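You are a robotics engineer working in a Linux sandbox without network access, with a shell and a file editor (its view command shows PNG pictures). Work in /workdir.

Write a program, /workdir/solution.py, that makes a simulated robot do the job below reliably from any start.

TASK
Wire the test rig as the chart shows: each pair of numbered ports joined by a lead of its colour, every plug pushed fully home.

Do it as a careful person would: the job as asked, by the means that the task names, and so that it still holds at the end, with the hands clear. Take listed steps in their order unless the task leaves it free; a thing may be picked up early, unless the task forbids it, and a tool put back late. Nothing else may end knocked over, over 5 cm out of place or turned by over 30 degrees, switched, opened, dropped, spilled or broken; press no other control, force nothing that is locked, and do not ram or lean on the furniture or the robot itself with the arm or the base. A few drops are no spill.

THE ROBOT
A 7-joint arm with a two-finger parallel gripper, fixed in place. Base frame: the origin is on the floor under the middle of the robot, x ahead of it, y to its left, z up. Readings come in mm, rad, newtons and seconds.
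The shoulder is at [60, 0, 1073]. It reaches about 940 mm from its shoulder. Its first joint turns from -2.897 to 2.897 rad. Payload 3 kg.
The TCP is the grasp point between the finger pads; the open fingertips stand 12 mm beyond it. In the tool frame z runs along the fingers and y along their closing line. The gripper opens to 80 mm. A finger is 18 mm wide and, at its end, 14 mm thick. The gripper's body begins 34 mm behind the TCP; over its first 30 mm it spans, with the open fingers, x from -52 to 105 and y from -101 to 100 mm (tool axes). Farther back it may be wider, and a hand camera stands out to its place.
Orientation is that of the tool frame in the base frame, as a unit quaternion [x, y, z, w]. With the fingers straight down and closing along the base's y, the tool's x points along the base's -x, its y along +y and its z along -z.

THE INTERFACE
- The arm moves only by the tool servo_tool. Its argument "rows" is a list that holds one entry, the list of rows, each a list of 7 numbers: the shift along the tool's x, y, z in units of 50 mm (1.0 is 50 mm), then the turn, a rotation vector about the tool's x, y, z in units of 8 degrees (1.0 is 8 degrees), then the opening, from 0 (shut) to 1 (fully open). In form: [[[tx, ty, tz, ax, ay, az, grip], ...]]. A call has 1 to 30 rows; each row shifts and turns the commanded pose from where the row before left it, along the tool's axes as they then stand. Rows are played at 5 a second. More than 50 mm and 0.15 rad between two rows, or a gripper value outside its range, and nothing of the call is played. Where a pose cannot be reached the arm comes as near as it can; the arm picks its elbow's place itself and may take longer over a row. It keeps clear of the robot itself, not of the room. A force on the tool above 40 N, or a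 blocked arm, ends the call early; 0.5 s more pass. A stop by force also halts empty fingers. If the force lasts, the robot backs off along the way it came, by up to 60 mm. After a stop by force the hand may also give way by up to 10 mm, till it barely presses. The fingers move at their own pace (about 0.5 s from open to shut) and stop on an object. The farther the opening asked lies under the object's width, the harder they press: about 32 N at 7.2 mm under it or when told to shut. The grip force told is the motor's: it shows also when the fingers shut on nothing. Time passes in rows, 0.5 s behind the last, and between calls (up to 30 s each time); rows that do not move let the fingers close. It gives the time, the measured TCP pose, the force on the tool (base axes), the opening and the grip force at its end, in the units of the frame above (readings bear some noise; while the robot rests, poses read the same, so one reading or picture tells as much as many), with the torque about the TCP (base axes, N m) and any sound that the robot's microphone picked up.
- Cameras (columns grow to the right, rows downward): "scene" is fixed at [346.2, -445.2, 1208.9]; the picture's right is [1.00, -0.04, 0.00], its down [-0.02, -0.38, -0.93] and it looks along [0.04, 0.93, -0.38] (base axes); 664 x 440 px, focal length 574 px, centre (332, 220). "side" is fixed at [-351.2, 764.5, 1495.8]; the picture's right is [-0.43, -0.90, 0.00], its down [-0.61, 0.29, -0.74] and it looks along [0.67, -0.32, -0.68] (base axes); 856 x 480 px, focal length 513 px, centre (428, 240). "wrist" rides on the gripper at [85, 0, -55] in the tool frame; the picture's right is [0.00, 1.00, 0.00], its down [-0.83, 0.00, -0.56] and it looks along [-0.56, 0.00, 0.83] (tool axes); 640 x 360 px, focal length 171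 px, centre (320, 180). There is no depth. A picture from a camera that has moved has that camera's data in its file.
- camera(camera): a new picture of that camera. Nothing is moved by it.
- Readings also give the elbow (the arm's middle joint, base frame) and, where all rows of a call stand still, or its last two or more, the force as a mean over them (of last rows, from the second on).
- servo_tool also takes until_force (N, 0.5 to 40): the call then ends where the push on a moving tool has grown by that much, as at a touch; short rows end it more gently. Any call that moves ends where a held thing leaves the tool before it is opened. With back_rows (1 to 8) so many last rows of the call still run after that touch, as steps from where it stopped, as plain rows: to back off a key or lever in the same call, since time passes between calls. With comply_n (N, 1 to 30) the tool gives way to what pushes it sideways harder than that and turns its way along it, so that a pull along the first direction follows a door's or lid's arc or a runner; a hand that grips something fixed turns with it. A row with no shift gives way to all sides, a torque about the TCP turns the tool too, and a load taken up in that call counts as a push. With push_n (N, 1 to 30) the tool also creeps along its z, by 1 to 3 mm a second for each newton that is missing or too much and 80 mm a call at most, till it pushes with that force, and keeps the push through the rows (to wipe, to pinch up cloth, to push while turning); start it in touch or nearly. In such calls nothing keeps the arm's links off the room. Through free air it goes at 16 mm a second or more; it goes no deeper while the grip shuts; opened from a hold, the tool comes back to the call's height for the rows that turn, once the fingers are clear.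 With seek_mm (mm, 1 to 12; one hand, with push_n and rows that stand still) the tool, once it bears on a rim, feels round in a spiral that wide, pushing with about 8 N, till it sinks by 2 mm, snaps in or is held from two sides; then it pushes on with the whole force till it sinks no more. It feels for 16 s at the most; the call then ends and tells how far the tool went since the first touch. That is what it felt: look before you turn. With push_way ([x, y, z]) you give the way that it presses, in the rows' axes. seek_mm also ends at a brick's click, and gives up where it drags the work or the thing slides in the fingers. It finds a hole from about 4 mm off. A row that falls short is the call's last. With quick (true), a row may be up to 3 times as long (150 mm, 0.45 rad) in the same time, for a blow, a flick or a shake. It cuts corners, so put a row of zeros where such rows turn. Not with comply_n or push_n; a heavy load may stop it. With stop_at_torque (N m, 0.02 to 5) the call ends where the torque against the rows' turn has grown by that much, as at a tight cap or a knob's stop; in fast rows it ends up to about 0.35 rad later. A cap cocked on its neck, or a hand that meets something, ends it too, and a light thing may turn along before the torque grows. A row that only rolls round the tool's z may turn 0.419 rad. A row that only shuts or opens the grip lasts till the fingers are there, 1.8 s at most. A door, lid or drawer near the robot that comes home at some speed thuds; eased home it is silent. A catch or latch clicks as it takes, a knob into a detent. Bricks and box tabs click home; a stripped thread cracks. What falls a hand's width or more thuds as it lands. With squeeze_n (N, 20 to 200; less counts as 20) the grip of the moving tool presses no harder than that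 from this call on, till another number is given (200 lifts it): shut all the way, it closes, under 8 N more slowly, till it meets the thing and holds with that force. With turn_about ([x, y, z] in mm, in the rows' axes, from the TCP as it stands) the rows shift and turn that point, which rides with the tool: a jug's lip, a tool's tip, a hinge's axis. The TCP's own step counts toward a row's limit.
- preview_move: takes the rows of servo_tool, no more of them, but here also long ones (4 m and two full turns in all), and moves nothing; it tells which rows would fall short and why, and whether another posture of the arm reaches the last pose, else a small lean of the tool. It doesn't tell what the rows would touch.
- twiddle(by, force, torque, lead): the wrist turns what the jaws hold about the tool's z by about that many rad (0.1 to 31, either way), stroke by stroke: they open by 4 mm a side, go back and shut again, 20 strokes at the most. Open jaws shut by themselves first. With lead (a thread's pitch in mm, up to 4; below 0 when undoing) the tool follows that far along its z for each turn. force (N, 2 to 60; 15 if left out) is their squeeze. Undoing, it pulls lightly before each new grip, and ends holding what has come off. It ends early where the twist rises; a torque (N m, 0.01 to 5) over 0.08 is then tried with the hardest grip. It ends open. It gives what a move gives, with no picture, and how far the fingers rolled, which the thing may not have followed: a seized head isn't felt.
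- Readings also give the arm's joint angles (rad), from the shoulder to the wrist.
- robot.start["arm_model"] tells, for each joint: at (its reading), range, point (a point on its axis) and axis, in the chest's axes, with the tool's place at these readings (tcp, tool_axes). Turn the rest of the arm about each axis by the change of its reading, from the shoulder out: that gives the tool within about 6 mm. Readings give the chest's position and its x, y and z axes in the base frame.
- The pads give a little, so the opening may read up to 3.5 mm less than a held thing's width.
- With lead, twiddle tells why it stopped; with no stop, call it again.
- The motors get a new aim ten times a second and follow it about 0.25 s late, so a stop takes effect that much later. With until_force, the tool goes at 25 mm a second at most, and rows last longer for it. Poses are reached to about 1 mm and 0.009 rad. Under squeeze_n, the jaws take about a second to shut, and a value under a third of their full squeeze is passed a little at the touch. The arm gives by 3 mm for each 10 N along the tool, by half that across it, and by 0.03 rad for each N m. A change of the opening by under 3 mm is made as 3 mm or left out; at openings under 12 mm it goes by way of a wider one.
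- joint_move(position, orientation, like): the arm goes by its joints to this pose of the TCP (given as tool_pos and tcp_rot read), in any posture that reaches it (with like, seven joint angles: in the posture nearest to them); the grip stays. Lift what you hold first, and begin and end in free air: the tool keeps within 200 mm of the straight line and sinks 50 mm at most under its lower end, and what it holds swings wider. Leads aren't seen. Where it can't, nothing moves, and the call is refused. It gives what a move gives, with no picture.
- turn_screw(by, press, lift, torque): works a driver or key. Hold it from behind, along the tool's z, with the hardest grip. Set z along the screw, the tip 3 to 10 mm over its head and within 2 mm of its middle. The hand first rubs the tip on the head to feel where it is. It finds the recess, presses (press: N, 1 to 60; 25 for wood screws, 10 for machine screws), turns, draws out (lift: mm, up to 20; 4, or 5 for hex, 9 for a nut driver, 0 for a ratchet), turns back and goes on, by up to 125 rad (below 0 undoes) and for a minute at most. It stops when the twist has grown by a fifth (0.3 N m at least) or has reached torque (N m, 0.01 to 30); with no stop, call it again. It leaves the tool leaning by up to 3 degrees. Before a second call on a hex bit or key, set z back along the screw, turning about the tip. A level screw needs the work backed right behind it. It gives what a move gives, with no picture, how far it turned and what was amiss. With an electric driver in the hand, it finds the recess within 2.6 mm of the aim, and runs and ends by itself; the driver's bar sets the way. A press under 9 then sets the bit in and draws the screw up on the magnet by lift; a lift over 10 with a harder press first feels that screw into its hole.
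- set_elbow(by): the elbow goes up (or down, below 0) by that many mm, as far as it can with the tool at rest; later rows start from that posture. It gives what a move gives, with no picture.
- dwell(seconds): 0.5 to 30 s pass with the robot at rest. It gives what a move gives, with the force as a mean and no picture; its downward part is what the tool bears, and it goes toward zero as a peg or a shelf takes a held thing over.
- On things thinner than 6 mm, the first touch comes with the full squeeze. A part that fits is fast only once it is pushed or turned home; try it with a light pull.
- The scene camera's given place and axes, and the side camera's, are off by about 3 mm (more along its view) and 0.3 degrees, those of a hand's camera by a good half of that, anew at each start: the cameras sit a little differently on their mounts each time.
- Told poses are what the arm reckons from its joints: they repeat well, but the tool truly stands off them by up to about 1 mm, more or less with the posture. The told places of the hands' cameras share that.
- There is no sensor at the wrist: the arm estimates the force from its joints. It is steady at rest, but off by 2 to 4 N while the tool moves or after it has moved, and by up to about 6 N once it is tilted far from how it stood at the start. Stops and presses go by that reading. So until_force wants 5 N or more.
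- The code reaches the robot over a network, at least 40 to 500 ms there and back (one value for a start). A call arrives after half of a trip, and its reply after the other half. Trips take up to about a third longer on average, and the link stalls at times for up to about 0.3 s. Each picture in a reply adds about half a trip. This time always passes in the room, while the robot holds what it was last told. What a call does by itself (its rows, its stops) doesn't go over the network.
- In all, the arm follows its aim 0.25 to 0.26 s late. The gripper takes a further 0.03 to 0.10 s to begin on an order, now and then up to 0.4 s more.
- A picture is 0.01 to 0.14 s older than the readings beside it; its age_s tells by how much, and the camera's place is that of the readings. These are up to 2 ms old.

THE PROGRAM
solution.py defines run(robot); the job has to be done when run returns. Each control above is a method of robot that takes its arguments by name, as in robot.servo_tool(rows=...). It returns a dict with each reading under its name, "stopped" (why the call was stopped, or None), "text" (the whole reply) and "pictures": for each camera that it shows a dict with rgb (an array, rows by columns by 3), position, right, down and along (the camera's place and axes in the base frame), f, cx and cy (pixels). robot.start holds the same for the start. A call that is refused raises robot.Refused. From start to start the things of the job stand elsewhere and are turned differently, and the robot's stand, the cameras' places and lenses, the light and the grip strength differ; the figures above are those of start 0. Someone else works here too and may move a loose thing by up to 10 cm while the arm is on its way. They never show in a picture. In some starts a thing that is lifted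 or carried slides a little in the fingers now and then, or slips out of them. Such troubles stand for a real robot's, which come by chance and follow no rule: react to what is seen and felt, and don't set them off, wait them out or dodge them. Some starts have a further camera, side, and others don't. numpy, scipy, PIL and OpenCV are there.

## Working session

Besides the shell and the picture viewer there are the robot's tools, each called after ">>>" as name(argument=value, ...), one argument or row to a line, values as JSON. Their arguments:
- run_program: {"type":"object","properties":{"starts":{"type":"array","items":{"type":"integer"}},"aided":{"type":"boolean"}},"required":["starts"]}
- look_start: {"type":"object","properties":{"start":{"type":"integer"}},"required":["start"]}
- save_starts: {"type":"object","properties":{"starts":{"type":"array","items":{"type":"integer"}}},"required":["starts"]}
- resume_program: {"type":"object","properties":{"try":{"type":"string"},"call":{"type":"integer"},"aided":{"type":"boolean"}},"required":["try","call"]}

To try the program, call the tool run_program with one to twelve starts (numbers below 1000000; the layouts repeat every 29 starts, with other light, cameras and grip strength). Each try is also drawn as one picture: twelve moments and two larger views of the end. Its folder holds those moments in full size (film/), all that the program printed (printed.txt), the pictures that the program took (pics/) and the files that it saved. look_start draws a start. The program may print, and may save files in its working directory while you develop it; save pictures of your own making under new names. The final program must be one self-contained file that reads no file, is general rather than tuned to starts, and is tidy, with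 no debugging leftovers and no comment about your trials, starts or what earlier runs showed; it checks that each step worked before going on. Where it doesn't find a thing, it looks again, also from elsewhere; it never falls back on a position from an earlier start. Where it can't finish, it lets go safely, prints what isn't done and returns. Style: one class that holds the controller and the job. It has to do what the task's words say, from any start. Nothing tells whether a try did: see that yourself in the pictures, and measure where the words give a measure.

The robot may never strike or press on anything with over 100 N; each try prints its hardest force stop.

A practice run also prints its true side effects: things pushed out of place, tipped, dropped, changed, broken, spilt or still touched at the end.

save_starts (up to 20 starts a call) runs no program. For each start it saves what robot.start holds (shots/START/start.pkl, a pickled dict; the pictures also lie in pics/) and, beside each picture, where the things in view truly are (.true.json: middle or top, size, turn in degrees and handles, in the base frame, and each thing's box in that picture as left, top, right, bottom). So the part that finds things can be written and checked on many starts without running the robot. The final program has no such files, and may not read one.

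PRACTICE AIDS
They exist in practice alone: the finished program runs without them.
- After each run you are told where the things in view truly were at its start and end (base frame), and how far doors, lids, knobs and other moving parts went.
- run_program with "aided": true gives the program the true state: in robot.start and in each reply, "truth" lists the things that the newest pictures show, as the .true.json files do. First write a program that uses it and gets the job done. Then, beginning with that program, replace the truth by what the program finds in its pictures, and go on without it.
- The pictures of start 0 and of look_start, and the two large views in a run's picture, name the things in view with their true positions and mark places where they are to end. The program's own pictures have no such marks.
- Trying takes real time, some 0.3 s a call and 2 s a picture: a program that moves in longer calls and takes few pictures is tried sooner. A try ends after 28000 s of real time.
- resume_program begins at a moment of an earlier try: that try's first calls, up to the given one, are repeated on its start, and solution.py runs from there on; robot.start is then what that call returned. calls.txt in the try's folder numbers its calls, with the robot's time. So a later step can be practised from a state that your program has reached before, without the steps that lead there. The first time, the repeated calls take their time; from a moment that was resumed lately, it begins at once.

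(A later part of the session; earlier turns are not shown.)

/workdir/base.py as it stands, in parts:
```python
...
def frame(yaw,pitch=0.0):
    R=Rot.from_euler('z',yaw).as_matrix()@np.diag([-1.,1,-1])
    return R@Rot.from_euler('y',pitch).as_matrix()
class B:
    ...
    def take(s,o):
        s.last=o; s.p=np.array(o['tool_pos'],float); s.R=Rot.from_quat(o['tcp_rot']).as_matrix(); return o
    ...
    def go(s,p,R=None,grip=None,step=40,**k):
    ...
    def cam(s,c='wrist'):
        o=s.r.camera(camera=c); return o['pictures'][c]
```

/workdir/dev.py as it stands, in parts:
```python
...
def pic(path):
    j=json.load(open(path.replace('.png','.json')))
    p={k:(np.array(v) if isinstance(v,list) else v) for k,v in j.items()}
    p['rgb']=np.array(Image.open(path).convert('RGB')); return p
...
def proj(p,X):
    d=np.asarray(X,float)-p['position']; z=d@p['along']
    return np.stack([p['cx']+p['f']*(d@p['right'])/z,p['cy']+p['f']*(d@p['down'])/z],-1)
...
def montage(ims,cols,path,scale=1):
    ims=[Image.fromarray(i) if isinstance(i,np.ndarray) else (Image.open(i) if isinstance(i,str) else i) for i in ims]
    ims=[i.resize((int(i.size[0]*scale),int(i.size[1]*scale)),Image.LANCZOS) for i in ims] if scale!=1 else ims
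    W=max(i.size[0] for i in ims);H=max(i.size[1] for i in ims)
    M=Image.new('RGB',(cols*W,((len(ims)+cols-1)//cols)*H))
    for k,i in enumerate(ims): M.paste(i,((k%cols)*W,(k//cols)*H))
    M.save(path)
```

>>> run_program(
  starts=[0],
)

```text
start 0: the program ran to its end; ended at 21 s after 29 calls; force stops 0; side effects: none; picture: runs/002_start0/film.png
truly, at the start (base frame, mm): red lead middle [105.0, 606.0, 743.0]; red plug middle [163.0, 523.0, 746.0], turned 118.0 degrees; red plug middle [194.0, 551.0, 746.0], turned 122.0 degrees; red lead middle [506.0, 284.0, 743.0]; red plug middle [414.0, 330.0, 746.0], turned 100.0 degrees; red plug middle [440.0, 363.0, 746.0], turned 110.0 degrees; blue lead middle [56.0, 720.0, 743.0]; blue plug middle [114.0, 636.0, 746.0], turned 162.0 degrees; blue plug middle [143.0, 666.0, 746.0], turned 153.0 degrees; green lead middle [366.0, 485.0, 743.0]; green plug middle [263.0, 491.0, 746.0], turned -158.0 degrees; green plug middle [275.0, 532.0, 746.0], turned 149.0 degrees; blue lead middle [586.0, 293.0, 743.0]; blue plug middle [507.0, 359.0, 746.0], turned 157.0 degrees; blue plug middle [540.0, 385.0, 746.0], turned 143.0 degrees; red lead middle [225.0, 719.0, 743.0]
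truly, at the end (base frame, mm): red lead middle [105.0, 606.0, 743.0]; red plug middle [163.0, 523.0, 746.0], turned 118.0 degrees; red plug middle [194.0, 551.0, 746.0], turned 122.0 degrees; red lead middle [506.0, 284.0, 743.0]; red plug middle [414.0, 330.0, 746.0], turned 100.0 degrees; red plug middle [440.0, 363.0, 746.0], turned 110.0 degrees; blue lead middle [56.0, 720.0, 743.0]; blue plug middle [114.0, 636.0, 746.0], turned 162.0 degrees; blue plug middle [143.0, 666.0, 746.0], turned 153.0 degrees; green lead middle [366.0, 485.0, 743.0]; green plug middle [263.0, 491.0, 746.0], turned -158.0 degrees; green plug middle [275.0, 532.0, 746.0], turned 149.0 degrees; blue lead middle [586.0, 293.0, 743.0]; blue plug middle [507.0, 359.0, 746.0], turned 157.0 degrees; blue plug middle [540.0, 385.0, 746.0], turned 143.0 degrees; red lead middle [225.0, 719.0, 743.0]
 0.92, 0.0, 0.0]
force: [-0.9, 1.0, -1.0]
ft_torque: [-0.07, -0.24, 0.12]
opening: 80.1
grasp_force: 0.1
joint angles: [1.337, -0.168, -0.305, 2.421, -0.065, 0.881, 0.269]
elbow: [89.9, 18.2, 1398.0]
joints allow a turn about the tool's z of: [1.745, -4.014]
chest position: [0.0, 0.2, 1073.0]
chest axes: [[1.0, 0.0, 0.0], [0.0, 1.0, 0.0], [0.0, 0.0, 1.0]]
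taken dict_keys(['stopped', 'text', 'taken', 'pictures'])
go [301.4 400.1 960. ] -> [300.9, 399.6, 960.8] rot err [ 0.03  0.17 -0.46] 3.5 [-1.0, 1.5, 0.6] 80.1 None [0.93, -0.14, -0.033, 2.719, -0.939, 0.063, 1.025] []
go [301.4 400.1 960. ] -> [300.6, 400.4, 960.2] rot err [-0.31  0.04  0.21] 5.8 [-0.4, -0.7, -1.7] 80.1 None [1.306, 0.213, -0.325, 2.063, 0.147, 1.396, 0.096] []
go [290.6 605.  850. ] -> [291.8, 604.7, 849.1] rot err [ 0.03 -0.36 -0.25] 7.7 [0.4, 0.9, 0.1] 80.1 None [1.431, 0.607, -0.246, 1.822, 0.211, 0.744, 0.272] []
go [398.6 500.9 850. ] -> [398.2, 501.4, 850.2] rot err [0.17 0.2  0.11] 9.1 [-1.7, 1.8, -1.1] 80.1 None [1.243, 0.501, -0.271, 2.012, 0.213, 0.651, 0.03] []
go [506.5 396.7 850. ] -> [506.5, 396.3, 849.9] rot err [0.11 0.04 0.11] 10.6 [-0.4, 0.7, 0.1] 80.1 None [1.045, 0.49, -0.323, 2.04, 0.253, 0.646, -0.251] []
go [542.3 376.2 785. ] -> [543.3, 375.4, 785.9] rot err [-0.11 -0.04 -0.04] 11.7 [-1.4, 1.0, 0.4] 80.1 None [0.935, 0.66, -0.271, 1.951, 0.305, 0.569, -0.342] []
go [477.5 438.6 785. ] -> [477.1, 438.5, 784.6] rot err [-0.15  0.06 -0.04] 13.1 [1.2, -1.0, -0.2] 80.1 None [1.089, 0.649, -0.271, 1.979, 0.307, 0.552, -0.194] []
go [405.5 508.1 785. ] -> [404.7, 508.9, 784.3] rot err [-0.41  0.08 -0.04] 14.4 [1.1, -0.3, -1.2] 80.1 None [1.232, 0.667, -0.253, 1.939, 0.281, 0.569, -0.009] []
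go [333.5 577.5 785. ] -> [334.9, 577.4, 785.5] rot err [ 0.13 -0.32 -0.25] 15.6 [-0.1, 0.5, 0.3] 80.1 None [1.346, 0.716, -0.227, 1.834, 0.26, 0.625, 0.161] []
go [268.7 639.9 785. ] -> [268.1, 639.5, 785.5] rot err [ 0.35 -0.23  0.27] 17.0 [0.2, -0.2, -0.9] 80.1 None [1.457, 0.794, -0.223, 1.684, 0.258, 0.695, 0.291] []
go [268.1 639.5 785.5] -> [267.8, 639.6, 785.5] rot err [-0.33  0.48  0.  ] 18.3 [-1.5, 0.7, -1.1] 12.3 None [1.463, 0.792, -0.227, 1.688, 0.253, 0.688, 0.297] []
go [267.8 639.6 785.5] -> [267.8, 639.6, 785.5] rot err [0. 0. 0.] 19.5 [-1.6, 0.7, -1.1] 0.0 None [1.463, 0.792, -0.227, 1.688, 0.253, 0.688, 0.297] []
go [267.8 639.6 985.5] -> [269.0, 638.9, 986.0] rot err [0. 0. 0.] 21.1 [-1.3, 0.7, -1.6] 79.8 None [1.508, 0.469, -0.297, 1.662, 0.152, 1.028, 0.356] []
```

```bash
cd /workdir; ls -R runs/002_start0; cat runs/002_start0/calls.txt | head; head -20 runs/002_start0/printed.txt; python3 -c "
from dev import *
f=sorted(glob.glob('runs/002_start0/pics/*wrist.png'))
montage(f[1:7],2,'v/a.png');montage(f[7:],2,'v/b.png')"
```

```text
runs/002_start0:
calls.txt
film
film.png
pics
printed.txt
solution.py

runs/002_start0/film:
00_0s.png
01_0s.png
02_6s.png
03_6s.png
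04_12s.png
05_12s.png
06_17s.png
07_17s.png
08_18s.png
09_18s.png
10_21s.png
11_21s.png

runs/002_start0/pics:
000_scene.json
000_scene.png
000_side.json
000_side.png
000_wrist.json
000_wrist.png
002_wrist.json
002_wrist.png
004_wrist.json
004_wrist.png
007_wrist.json
007_wrist.png
009_wrist.json
009_wrist.png
011_wrist.json
011_wrist.png
013_wrist.json
013_wrist.png
016_wrist.json
016_wrist.png
018_wrist.json
018_wrist.png
020_wrist.json
020_wrist.png
022_wrist.json
022_wrist.png
025_wrist.json
025_wrist.png
027_wrist.json
027_wrist.png
028_scene.json
028_scene.png
029_side.json
029_side.png
031_wrist.json
031_wrist.png
1 2.0 s servo_tool
2 2.0 s camera
3 3.5 s servo_tool
4 3.6 s camera
5 5.8 s servo_tool
6 5.9 s camera
7 7.7 s servo_tool
8 7.7 s camera
9 9.1 s servo_tool
10 9.2 s camera
go [ 301.4  400.1 1010. ] -> [301.8, 400.3, 1010.1] rot err [0.   0.   0.11] 2.0 [-0.9, 1.0, -1.0] 80.1 None [1.337, -0.168, -0.305, 2.421, -0.065, 0.881, 0.269] []
t: 2.0
tool_pos: [301.8, 400.3, 1010.1]
tcp_rot: [-0.392, 0.92, 0.0, 0.0]
force: [-0.9, 1.0, -1.0]
ft_torque: [-0.07, -0.24, 0.12]
opening: 80.1
grasp_force: 0.1
joint angles: [1.337, -0.168, -0.305, 2.421, -0.065, 0.881, 0.269]
elbow: [89.9, 18.2, 1398.0]
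joints allow a turn about the tool's z of: [1.745, -4.014]
chest position: [0.0, 0.2, 1073.0]
chest axes: [[1.0, 0.0, 0.0], [0.0, 1.0, 0.0], [0.0, 0.0, 1.0]]
taken dict_keys(['stopped', 'text', 'taken', 'pictures'])
go [301.4 400.1 960. ] -> [300.9, 399.6, 960.8] rot err [ 0.03  0.17 -0.46] 3.5 [-1.0, 1.5, 0.6] 80.1 None [0.93, -0.14, -0.033, 2.719, -0.939, 0.063, 1.025] []
go [301.4 400.1 960. ] -> [300.6, 400.4, 960.2] rot err [-0.31  0.04  0.21] 5.8 [-0.4, -0.7, -1.7] 80.1 None [1.306, 0.213, -0.325, 2.063, 0.147, 1.396, 0.096] []
go [290.6 605.  850. ] -> [291.8, 604.7, 849.1] rot err [ 0.03 -0.36 -0.25] 7.7 [0.4, 0.9, 0.1] 80.1 None [1.431, 0.607, -0.246, 1.822, 0.211, 0.744, 0.272] []
go [398.6 500.9 850. ] -> [398.2, 501.4, 850.2] rot err [0.17 0.2  0.11] 9.1 [-1.7, 1.8, -1.1] 80.1 None [1.243, 0.501, -0.271, 2.012, 0.213, 0.651, 0.03] []
go [506.5 396.7 850. ] -> [506.5, 396.3, 849.9] rot err [0.11 0.04 0.11] 10.6 [-0.4, 0.7, 0.1] 80.1 None [1.045, 0.49, -0.323, 2.04, 0.253, 0.646, -0.251] []
go [542.3 376.2 785. ] -> [543.3, 375.4, 785.9] rot err [-0.11 -0.04 -0.04] 11.7 [-1.4, 1.0, 0.4] 80.1 None [0.935, 0.66, -0.271, 1.951, 0.305, 0.569, -0.342] []
```

View /workdir/v/a.png

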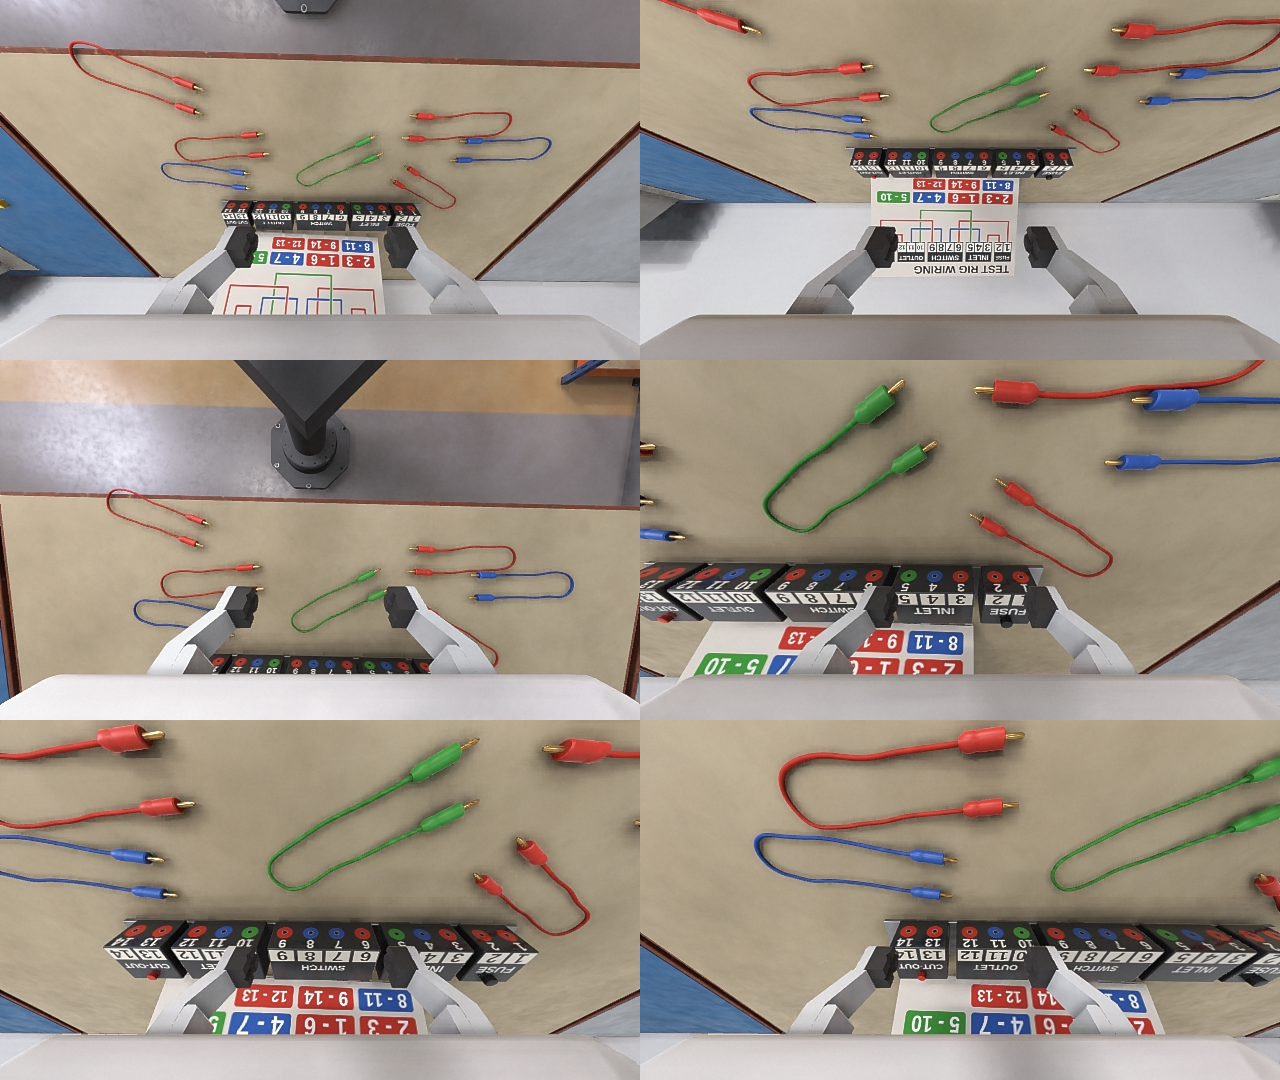

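View /workdir/v/b.png

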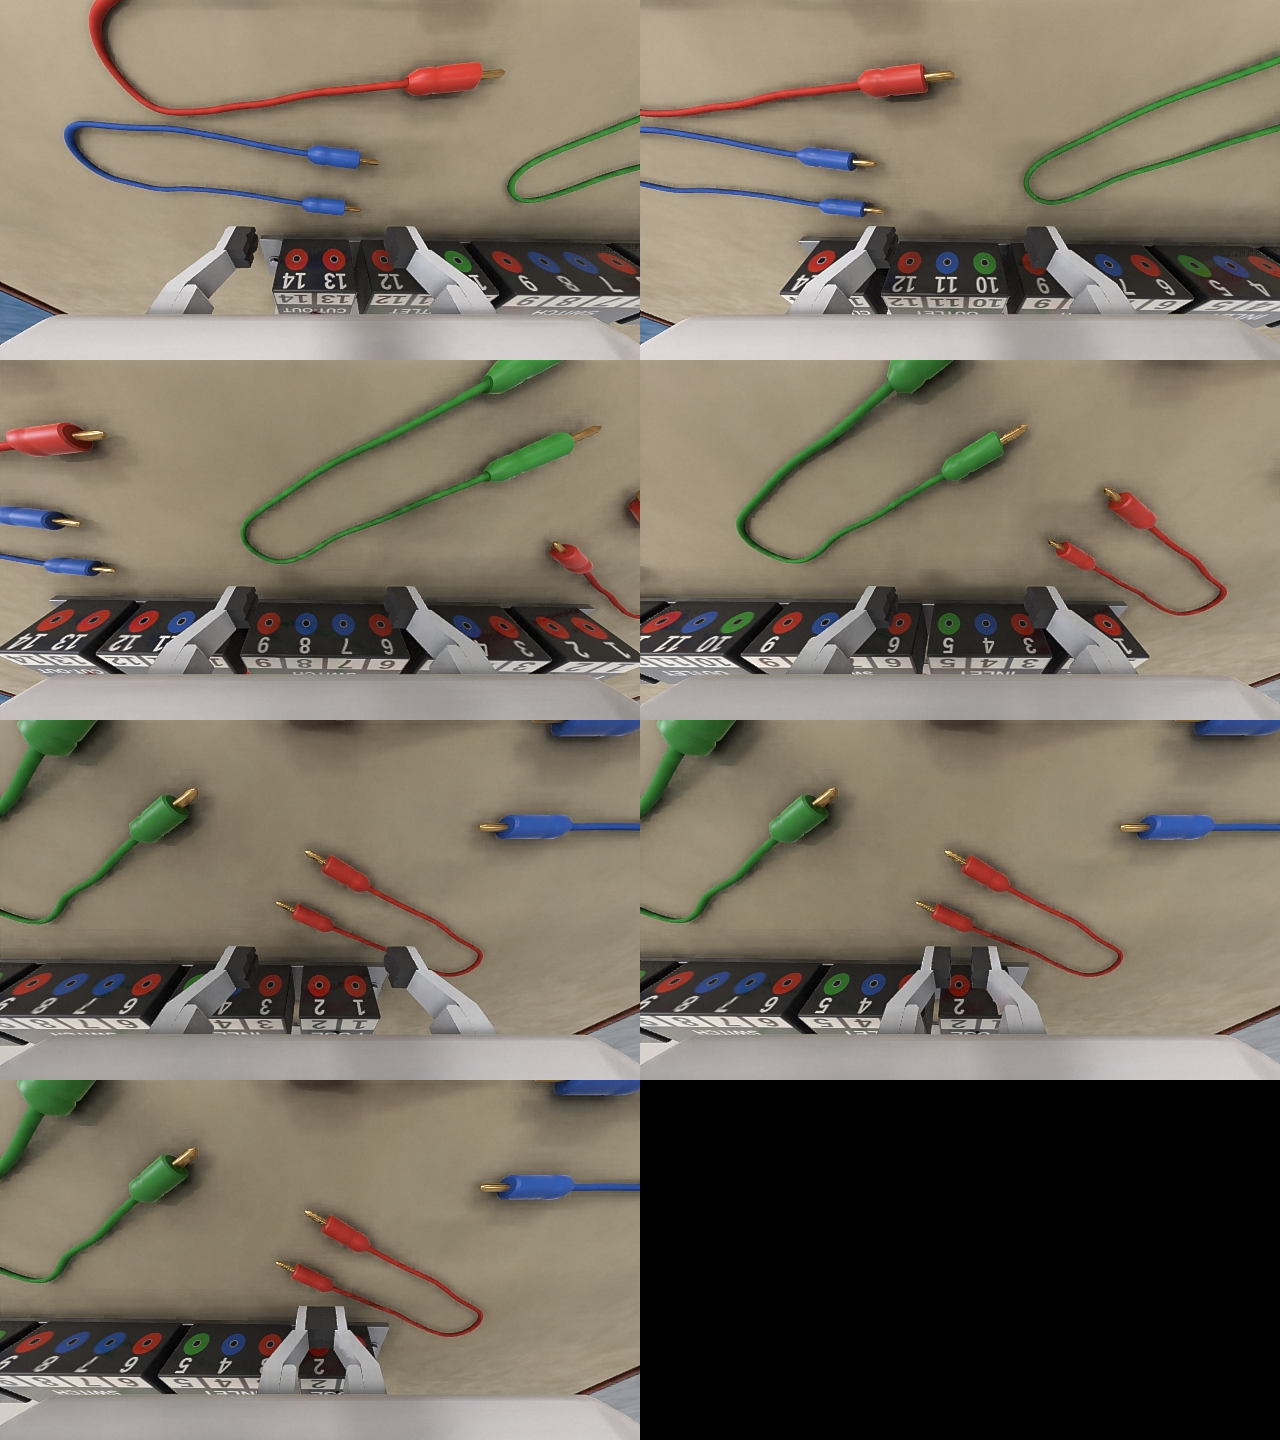

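```bash
cd /workdir; python3 -c "
from dev import *
P='runs/002_start0/pics/'
a=Image.open(P+'027_wrist.png').crop((240,110,400,320)).resize((640,840),Image.LANCZOS)
b=Image.open(P+'020_wrist.png').crop((240,215,400,320)).resize((640,420),Image.LANCZOS)
c=Image.open(P+'016_wrist.png').crop((380,30,540,135)).resize((640,420),Image.LANCZOS)
d=Image.open(P+'028_scene.png').crop((220,130,380,260)).resize((640,520),Image.LANCZOS)
e=Image.open(P+'029_side.png').crop((220,200,420,360)).resize((640,512),Image.LANCZOS)
M=Image.new('RGB',(1280,1360));M.paste(a,(0,0));M.paste(b,(640,0));M.paste(c,(640,420));M.paste(d,(0,840));M.paste(e,(640,840));M.save('v/a.png')"
```

```text
(no output)
```

View /workdir/v/a.png

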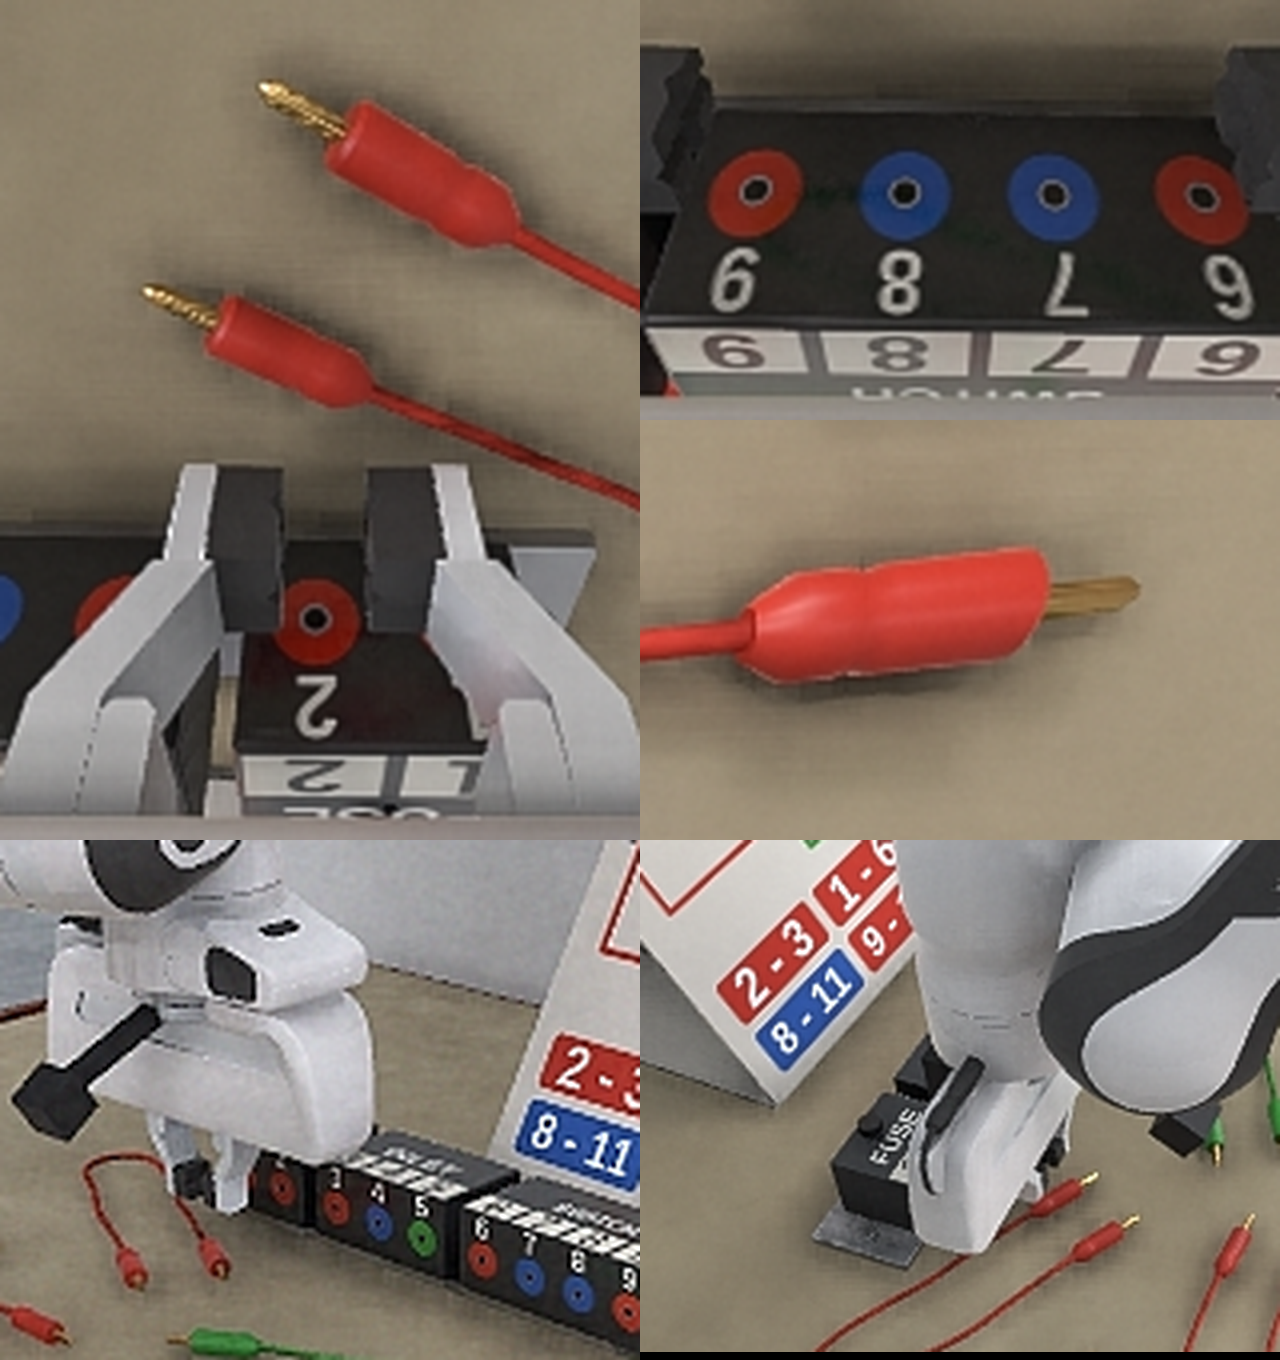

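```bash
cd /workdir; cat > fit0.py <<'E'
from dev import *
from scipy.optimize import least_squares
from scipy.spatial.transform import Rotation as Rot
from scipy import ndimage as ndi
fs=sorted(glob.glob('runs/002_start0/pics/*wrist.png'))[4:]
def chroma(rgb):
    x=rgb.astype(float);r,g,b=x[...,0],x[...,1],x[...,2]
    return [r-np.maximum(g,b),g-np.maximum(r,b),b-np.maximum(r,g)]
col=[0,0,0,2,1,0,2,2,0,1,2,0,0,0]
off=np.cumsum([0,28,43,28,28,43,28,28,28,43,28,28,43,28.])
a=np.array([287.6,691.2,760]);e=np.array([592.8,396.9,760]);u=(e-a)/np.linalg.norm(e-a);n=np.array([-u[1],u[0],0])
P=a+off[:,None]*u
pics=[pic(f) for f in fs]
blobs=[]
for p in pics:
    c=chroma(p['rgb']);B=[]
    for k in range(3):
        m=ndi.binary_fill_holes(c[k]>(40 if k==0 else 22));L,N=ndi.label(m)
        for i in range(1,N+1):
            ys,xs=np.nonzero(L==i)
            if 60<len(xs)<900:
                C=np.cov(xs,ys);fill=len(xs)/(4*np.pi*np.sqrt(np.linalg.det(C)))
                if fill>.985:B.append((k,xs.mean(),ys.mean(),len(xs)))
    blobs.append(B)
obs=[]
for i,(p,B) in enumerate(zip(pics,blobs)):
    uv=proj(p,P)
    for j in range(14):
        c=[(np.hypot(b[1]-uv[j,0],b[2]-uv[j,1]),b) for b in B if b[0]==col[j]]
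        if c and min(c)[0]<12: obs.append((i,j,min(c)[1][1],min(c)[1][2]))
print(len(obs))
def adj(p,x):
    M=np.stack([p['right'],p['down'],p['along']],1);M2=M@Rot.from_rotvec(x[3:6]).as_matrix()
    q=dict(p);q['position']=p['position']+M@x[:3];q['right'],q['down'],q['along']=M2.T;q['f']=p['f']*(1+x[6]);return q
th=np.linspace(0,2*np.pi,24,endpoint=False)
def cen(p,X):
    uv=proj(p,X+8.5*(np.cos(th)[:,None]*u+np.sin(th)[:,None]*np.array([0,0,1.])))
    x,y=uv.T;x1,y1=np.roll(x,-1),np.roll(y,-1);cr=x*y1-x1*y;A=cr.sum()/2
    return np.array([((x+x1)*cr).sum(),((y+y1)*cr).sum()])/6/A-0.5
def res(x):
    Q=x[7:].reshape(14,3);ps=[adj(p,x) for p in pics]
    r=[cen(ps[i],Q[j])-[uu,vv] for i,j,uu,vv in obs]
    return np.concatenate([np.ravel(r),x[:3]/2*.3,x[3:6]/.003*.3,x[6:7]/.002*.3])
s=least_squares(res,np.r_[np.zeros(7),P.ravel()],loss='soft_l1',f_scale=.4)
print(s.x[:7],np.degrees(s.x[3:6]));Q=s.x[7:].reshape(14,3)
d=Q[-1]-Q[0];d/=np.linalg.norm(d);print(Q.round(1),d,np.diff(Q@d).round(2),(Q@d)[-1]-(Q@d)[0],((Q-Q[0])@np.array([-d[1],d[0],0])).round(1))
r=res(s.x)[:-7].reshape(-1,2)
for i in range(len(pics)): print(fs[i][-13:],[(o[1]+1,*rr.round(1).tolist()) for o,rr in zip(obs,r) if o[0]==i])
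p=pics[0];print(p)
E
python3 fit0.py | cut -c1-400 | head -50
```

```text
88
[ 9.73561604e-01 -7.95057359e-01 -8.76309160e-01  8.02107988e-04
  1.46090748e-03  3.93335223e-04 -1.42271366e-04] [0.0459574  0.08370383 0.02253645]
[[281.6 696.  763.2]
 [302.7 675.1 763.4]
 [330.7 646.5 763.4]
 [352.1 625.5 763.3]
 [373.5 604.5 763. ]
 [401.7 576.4 763. ]
 [422.9 555.3 763. ]
 [444.1 534.1 762.9]
 [465.4 512.9 762.8]
 [493.6 484.7 762.8]
 [515.2 463.5 762.6]
 [536.5 442.3 762.5]
 [564.9 414.  762.5]
 [586.1 392.7 762.5]] [ 0.7085512  -0.70565743 -0.00166841] [29.66 40.06 29.96 29.96 39.87 29.93 29.92 30.07 39.86 30.26 30.07 40.07
 30.02] 429.7289583122808 [ 0.   0.1 -0.4 -0.1  0.1  0.   0.  -0.1 -0.  -0.1  0.1  0.1  0.1  0. ]
009_wrist.png [(1, -0.3, 0.1), (2, -0.1, 0.3), (3, -0.4, -0.0), (4, -0.3, 0.2), (5, -0.2, 0.2), (6, -0.2, 0.1), (7, -0.1, 0.1), (8, -0.1, 0.2), (9, -0.1, 0.2), (10, -0.1, -0.0), (11, -0.1, 0.1), (12, -0.0, 0.2), (13, -0.0, 0.0)]
011_wrist.png [(1, 0.1, -0.2), (2, 0.2, -0.2), (3, 0.3, -0.3), (4, 0.3, -0.1), (5, 0.0, -0.2), (6, 0.2, -0.0), (7, 0.3, -0.0), (8, 0.2, -0.0), (9, 0.3, -0.0), (10, 0.4, -0.2), (11, 0.2, 0.0), (12, 0.2, -0.0), (13, 0.3, -0.1), (14, 0.4, -0.1)]
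013_wrist.png [(2, 0.1, 0.1), (3, -0.2, -0.4), (4, 0.1, -0.1), (5, -0.4, -0.2), (6, -0.0, 0.0), (7, -0.0, -0.0), (8, 0.1, 0.0), (9, 0.0, -0.1), (10, 0.2, -0.0), (11, 0.1, 0.1), (12, -0.0, -0.1), (13, 0.1, -0.0), (14, 0.1, 0.1)]
016_wrist.png [(8, -0.0, 0.1), (9, -0.1, 0.1), (10, -0.3, 0.2), (13, -0.1, 0.1), (14, -0.1, 0.1)]
018_wrist.png [(5, 0.2, 0.4), (7, -0.0, 0.1), (10, 0.1, -0.1), (11, -0.2, -0.1), (12, -0.0, -0.1), (14, -0.1, -0.1)]
020_wrist.png [(2, -0.1, 0.1), (4, -0.2, -0.1), (6, -0.0, 0.0), (7, -0.0, -0.0), (8, -0.1, -0.0), (9, 0.0, -0.1), (11, 0.2, -0.2), (12, -0.1, -0.0), (13, -0.1, -0.1), (14, -0.1, 0.0)]
022_wrist.png [(1, -0.1, -0.0), (4, 0.1, 0.1), (5, -0.0, 0.2), (9, -0.2, 0.2), (10, -0.1, -0.0), (11, -0.1, 0.1)]
025_wrist.png [(1, 0.2, 0.1), (2, 0.3, 0.1), (3, -0.2, 0.2), (6, -0.1, 0.2), (7, -0.1, 0.2), (8, -0.2, 0.2), (9, -0.2, 0.2)]
027_wrist.png [(2, -0.3, -0.3), (4, 0.0, -0.1), (5, 0.0, -0.2), (6, 0.1, -0.2), (7, 0.0, -0.1), (8, 0.1, -0.2), (9, 0.2, -0.3)]
031_wrist.png [(3, 0.6, 0.3), (4, 0.0, 0.0), (5, 0.1, -0.1), (6, 0.1, -0.1), (7, 0.0, -0.1), (8, 0.1, -0.2), (9, 0.1, -0.2)]
{'position': array([232.1, 542.2, 903.7]), 'right': array([-0.7183,  0.6958,  0.    ]), 'down': array([0.5781, 0.5967, 0.5566]), 'along': array([ 0.3872,  0.3998, -0.8308]), 'f': 170.8, 'cx': 320.0, 'cy': 180.0, 'age_s': 0.039, 'rgb': array([[[182, 168, 146],
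        [177, 164, 141],
        [179, 165, 143],
        ...,
        [165, 153, 128],
        [162, 150, 126],
        [162, 151, 125]],

       [[175, 162, 139],
        [176, 162, 140],
        [177, 163, 141],
        ...,
        [162, 151, 127],
        [162, 150, 127],
        [163, 151, 127]],

       [[175, 161, 139],
        [176, 162, 140],
        [176, 162, 139],
        ...,
        [161, 149, 125],
        [163, 151, 127],
```

```bash
cd /workdir; cat base.py > solution.py; cat >> solution.py <<'E'
def run(robot):
    b=B(robot)
    a=np.array([281.6,696.,763]);e=np.array([586.1,392.7,763]);u=(e-a)/np.linalg.norm(e-a);n=np.array([-u[1],u[0],0]);yaw=np.arctan2(n[1],n[0])
    off=np.cumsum([0,30,40,30,30,40,30,30,30,40,30,30,40,30.]);Z=np.array([0,0,1.])
    y1=np.radians(164);d=np.array([np.cos(y1),np.sin(y1),0]);c=np.array([275,532,746.])
    g=c-d*5+Z*7.5
    b.go(g+Z*100,frame(np.radians(90)))
    b.go(g+Z*60,frame(y1),grip=.35);b.cam()
    for i in range(3):
        o=b.take(robot.servo_tool(rows=[[[0,0,0,0,0,0,.35]]]));print('zero',o['tool_pos'],o['tcp_rot'],o['t'])
    for i in range(8):
        o=b.take(robot.servo_tool(rows=[[[0,0.3/50,0,0,0,0,.35]]]));print('y.3',(b.p-g)@b.R,o['tcp_rot'],o['t'])
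    for i in range(8):
        o=b.take(robot.servo_tool(rows=[[[0,0,-0.3/50,0,0,0,.35]]]));print('z.3',(b.p-g)@b.R,o['tcp_rot'],o['t'])
    b.go(g+Z*20,frame(y1),step=10);b.go(g+Z*20,frame(y1),step=10);b.cam()
    b.go(g,frame(y1),step=5);b.cam()
    o=b.go(b.p,grip=0);print(o['text']);b.cam()
    b.go(b.p+Z*40,step=10);b.cam();b.cam('scene')
    port=a+u*off[4]
    b.go(port-n*60+Z*47,frame(yaw),step=10);b.cam();b.cam('scene');b.cam('side')
    b.go(port-n*35+Z*7.5,frame(yaw),step=10);b.go(port-n*35+Z*7.5,frame(yaw),step=10);b.cam()
    o=b.go(port-n*10+Z*7.5,frame(yaw),step=2,until_force=8);print(o['text']);b.cam()
    o=b.go(port-n*5+Z*7.5,frame(yaw),step=1,until_force=25);print(o['text']);b.cam()
    o=b.go(b.p,grip=.23);print(o['text']);b.cam()
    b.go(b.p+Z*60,step=10);b.cam();b.cam('scene');b.cam('side')
E
```

```text
(no output)
```

>>> run_program(
  starts=[0],
)

```text
start 0: the program ran to its end; ended at 41 s after 49 calls; force stops 0; side effects: none; picture: runs/003_start0/film.png
truly, at the start (base frame, mm): red lead middle [105.0, 606.0, 743.0]; red plug middle [163.0, 523.0, 746.0], turned 118.0 degrees; red plug middle [194.0, 551.0, 746.0], turned 122.0 degrees; red lead middle [506.0, 284.0, 743.0]; red plug middle [414.0, 330.0, 746.0], turned 100.0 degrees; red plug middle [440.0, 363.0, 746.0], turned 110.0 degrees; blue lead middle [56.0, 720.0, 743.0]; blue plug middle [114.0, 636.0, 746.0], turned 162.0 degrees; blue plug middle [143.0, 666.0, 746.0], turned 153.0 degrees; green lead middle [366.0, 485.0, 743.0]; green plug middle [263.0, 491.0, 746.0], turned -158.0 degrees; green plug middle [275.0, 532.0, 746.0], turned 149.0 degrees; blue lead middle [586.0, 293.0, 743.0]; blue plug middle [507.0, 359.0, 746.0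], turned 157.0 degrees; blue plug middle [540.0, 385.0, 746.0], turned 143.0 degrees; red lead middle [225.0, 719.0, 743.0]
truly, at the end (base frame, mm): red lead middle [105.0, 606.0, 743.0]; red plug middle [163.0, 523.0, 746.0], turned 118.0 degrees; red plug middle [194.0, 551.0, 746.0], turned 122.0 degrees; red lead middle [506.0, 284.0, 743.0]; red plug middle [414.0, 330.0, 746.0], turned 100.0 degrees; red plug middle [440.0, 363.0, 746.0], turned 110.0 degrees; blue lead middle [56.0, 720.0, 743.0]; blue plug middle [114.0, 636.0, 746.0], turned 162.0 degrees; blue plug middle [143.0, 666.0, 746.0], turned 153.0 degrees; green lead middle [374.0, 485.0, 743.0]; green plug middle [263.0, 491.0, 746.0], turned 121.0 degrees; green plug middle [357.0, 593.0, 746.0], turned -15.0 degrees; blue lead middle [586.0, 293.0, 743.0]; blue plug middle [507.0, 359.0, 746.0], turned 157.0 degrees; blue plug middle [540.0, 385.0, 746.0], turned 143.0 degrees; red lead middle [225.0, 719.0, 743.0]
> [354.0, 585.6, 769.9] rot err [-0.06 -0.15  0.17] 35.0 [-0.3, 0.0, -1.0] 11.1 stopped in row 7: the force on the tool changed by as much as was asked; the commanded pose now lies on the row's line, as far along as the tool got [1.36, 0.794, -0.269, 1.751, 0.318, 0.642, 0.12] []
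t: 35.0
tool_pos: [354.0, 585.6, 769.9]
tcp_rot: [-0.385, 0.923, -0.001, -0.001]
force: [-0.3, 0.0, -1.0]
ft_torque: [0.1, -0.11, 0.03]
opening: 11.1
grasp_force: 32.3
joint angles: [1.36, 0.794, -0.269, 1.751, 0.318, 0.642, 0.12]
elbow: [140.0, 270.0, 1238.0]
joints allow a turn about the tool's z of: [2.269, -4.538]
chest position: [-0.1, 0.1, 1073.0]
chest axes: [[1.0, 0.0, 0.0], [0.0, 1.0, 0.0], [0.0, 0.0, 1.0]]
stopped in row 7: the force on the tool changed by as much as was asked; the commanded pose now lies on the row's line, as far along as the tool got
go [370.2 600.7 770.5] -> [354.6, 586.1, 770.2] rot err [ 0.13 -0.32  0.17] 37.5 [-1.9, -1.2, -0.1] 11.1 stopped in row 10: the force on the tool changed by as much as was asked; the commanded pose now lies on the row's line, as far along as the tool got [1.353, 0.794, -0.264, 1.745, 0.318, 0.649, 0.119] []
t: 37.5
tool_pos: [354.6, 586.1, 770.2]
tcp_rot: [-0.385, 0.923, 0.0, -0.003]
force: [-1.9, -1.2, -0.1]
ft_torque: [0.14, -0.19, -0.04]
opening: 11.1
grasp_force: 31.5
joint angles: [1.353, 0.794, -0.264, 1.745, 0.318, 0.649, 0.119]
elbow: [142.0, 270.0, 1237.9]
joints allow a turn about the tool's z of: [2.269, -4.538]
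chest position: [-0.1, 0.1, 1073.0]
chest axes: [[1.0, 0.0, 0.0], [0.0, 1.0, 0.0], [0.0, 0.0, 1.0]]
stopped in row 10: the force on the tool changed by as much as was asked; the commanded pose now lies on the row's line, as far along as the tool got
go [354.6 586.1 770.2] -> [355.0, 585.8, 770.0] rot err [-0.39  0.33 -0.  ] 38.9 [0.4, 2.0, -2.0] 18.0 None [1.358, 0.794, -0.269, 1.749, 0.312, 0.642, 0.124] []
t: 38.9
tool_pos: [355.0, 585.8, 770.0]
tcp_rot: [-0.385, 0.923, -0.002, 0.001]
force: [0.4, 2.0, -2.0]
mean force: [-0.03, 1.48, -1.8]
ft_torque: [-0.17, -0.02, -0.11]
opening: 18.0
grasp_force: 0.0
joint angles: [1.358, 0.794, -0.269, 1.749, 0.312, 0.642, 0.124]
elbow: [141.0, 270.1, 1238.1]
joints allow a turn about the tool's z of: [2.269, -4.538]
chest position: [-0.1, 0.1, 1073.0]
chest axes: [[1.0, 0.0, 0.0], [0.0, 1.0, 0.0], [0.0, 0.0, 1.0]]
go [355.  585.8 830. ] -> [355.0, 585.9, 829.8] rot err [0. 0. 0.] 40.7 [-0.9, 1.9, -0.9] 18.0 None [1.375, 0.672, -0.295, 1.782, 0.269, 0.728, 0.15] []
```

```bash
cd /workdir; grep -E "^(go|zero|y.3|z.3)" runs/003_start0/printed.txt | cut -c1-170; python3 -c "
from dev import *
f=sorted(glob.glob('runs/003_start0/pics/*wrist.png'))
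montage(f[3:11],2,'v/a.png');f=sorted(glob.glob('runs/003_start0/pics/*scene.png'));montage(f[1:]+sorted(glob.glob('runs/003_start0/pics/*wrist.png'))[-1:],2,'v/b.png')"
```

```text
go [279.8 530.6 853.5] -> [279.9, 530.8, 853.6] rot err [ 0.16 -0.    0.  ] 3.0 [-0.7, 0.1, -0.2] 80.1 None [1.304, 0.412, -0.124, 2.129, 0.093, 0.606, -0.456] []
go [279.8 530.6 813.5] -> [279.9, 531.5, 812.9] rot err [ 0.1  -0.13  0.02] 5.5 [0.0, -0.8, -0.6] 28.5 None [1.063, 0.501, 0.112, 2.117, -0.112, 0.529, -1.606] []
zero [279.7, 531.0, 813.8] [0.99, -0.141, 0.002, 0.0] 6.4
zero [279.7, 531.0, 813.8] [0.99, -0.141, 0.002, 0.0] 7.1
zero [279.7, 531.0, 813.8] [0.99, -0.141, 0.002, 0.0] 7.9
y.3 [ 3.11272851e-02 -3.67479154e-01 -6.03001519e+01] [0.99, -0.141, 0.002, 0.0] 8.6
y.3 [  0.72232165   0.57710831 -60.29794745] [0.99, -0.141, 0.002, 0.0] 9.4
y.3 [  0.59838029   0.50900299 -60.29839985] [0.99, -0.141, 0.002, 0.0] 10.2
y.3 [  0.61538224   0.62839676 -60.29710267] [0.99, -0.141, 0.002, 0.001] 10.9
y.3 [  0.59838029   0.50900299 -60.29839985] [0.99, -0.141, 0.002, 0.0] 11.7
y.3 [  0.78154154   1.49715882 -60.29823185] [0.99, -0.141, 0.002, 0.0] 12.4
y.3 [  0.78114554   1.49721522 -60.19823265] [0.99, -0.141, 0.002, 0.0] 13.2
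y.3 [ -0.34550547   2.03732347 -60.19756836] [0.99, -0.142, 0.001, 0.001] 14.1
z.3 [ -0.2747108    1.80426142 -60.30258792] [0.99, -0.141, 0.002, 0.0] 14.8
z.3 [ -0.10622728   1.65178043 -61.40184351] [0.99, -0.141, 0.002, 0.0] 15.6
z.3 [ -0.07910087   1.74791698 -61.20178871] [0.99, -0.141, 0.002, 0.0] 16.3
z.3 [ -0.07910087   1.74791698 -61.20178871] [0.99, -0.141, 0.002, 0.0] 17.1
z.3 [ -0.07910087   1.74791698 -61.20178871] [0.99, -0.141, 0.002, 0.0] 17.9
z.3 [ -0.17037174   1.77515859 -62.40217511] [0.99, -0.141, 0.002, 0.0] 18.6
z.3 [ -0.17116375   1.77527139 -62.20217671] [0.99, -0.141, 0.002, 0.0] 19.4
z.3 [ -0.17116375   1.77527139 -62.20217671] [0.99, -0.141, 0.002, 0.0] 20.1
go [279.8 530.6 773.5] -> [280.0, 529.9, 774.3] rot err [ 0.1  -0.13  0.26] 21.7 [-0.7, 1.9, 0.4] 28.5 None [1.065, 0.59, 0.103, 2.1, -0.136, 0.459, -1.593] []
go [279.8 530.6 773.5] -> [279.7, 531.0, 773.9] rot err [-0.08  0.24 -0.21] 22.4 [-0.8, 0.5, -1.1] 28.5 None [1.059, 0.593, 0.11, 2.098, -0.129, 0.454, -1.593] []
go [279.8 530.6 753.5] -> [280.0, 530.9, 752.5] rot err [-0.08  0.24  0.26] 24.1 [-0.8, 0.3, 0.4] 28.5 None [1.059, 0.646, 0.105, 2.08, -0.143, 0.422, -1.593] []
go [280.  530.9 752.5] -> [280.1, 531.0, 752.6] rot err [0. 0. 0.] 25.1 [0.0, 0.1, -0.1] 11.1 None [1.059, 0.646, 0.105, 2.08, -0.143, 0.422, -1.593] []
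go [280.1 531.  792.6] -> [280.1, 530.9, 793.0] rot err [0. 0. 0.] 26.6 [-0.6, 0.8, -1.9] 11.1 None [1.038, 0.548, 0.129, 2.11, -0.134, 0.489, -1.599] []
go [331.4 561.7 810. ] -> [331.3, 561.6, 809.6] rot err [-0.04  0.11  0.06] 30.3 [-0.9, 0.5, -0.3] 11.1 None [1.4, 0.634, -0.284, 1.918, 0.284, 0.627, 0.147] []
go [349.  579.5 770.5] -> [349.8, 579.2, 770.7] rot err [-0.11 -0.04 -0.34] 32.1 [-0.3, 0.3, 0.2] 11.1 None [1.37, 0.775, -0.272, 1.785, 0.325, 0.628, 0.124] []
go [349.  579.5 770.5] -> [348.5, 579.2, 770.5] rot err [-0.11 -0.04  0.28] 32.9 [-0.7, -0.3, -0.1] 11.1 None [1.368, 0.773, -0.271, 1.789, 0.321, 0.625, 0.117] []
go [366.6 597.2 770.5] -> [354.0, 585.6, 769.9] rot err [-0.06 -0.15  0.17] 35.0 [-0.3, 0.0, -1.0] 11.1 stopped in row 7: the force on the tool changed by as much as was 
go [370.2 600.7 770.5] -> [354.6, 586.1, 770.2] rot err [ 0.13 -0.32  0.17] 37.5 [-1.9, -1.2, -0.1] 11.1 stopped in row 10: the force on the tool changed by as much as wa
go [354.6 586.1 770.2] -> [355.0, 585.8, 770.0] rot err [-0.39  0.33 -0.  ] 38.9 [0.4, 2.0, -2.0] 18.0 None [1.358, 0.794, -0.269, 1.749, 0.312, 0.642, 0.124] []
go [355.  585.8 830. ] -> [355.0, 585.9, 829.8] rot err [0. 0. 0.] 40.7 [-0.9, 1.9, -0.9] 18.0 None [1.375, 0.672, -0.295, 1.782, 0.269, 0.728, 0.15] []
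```

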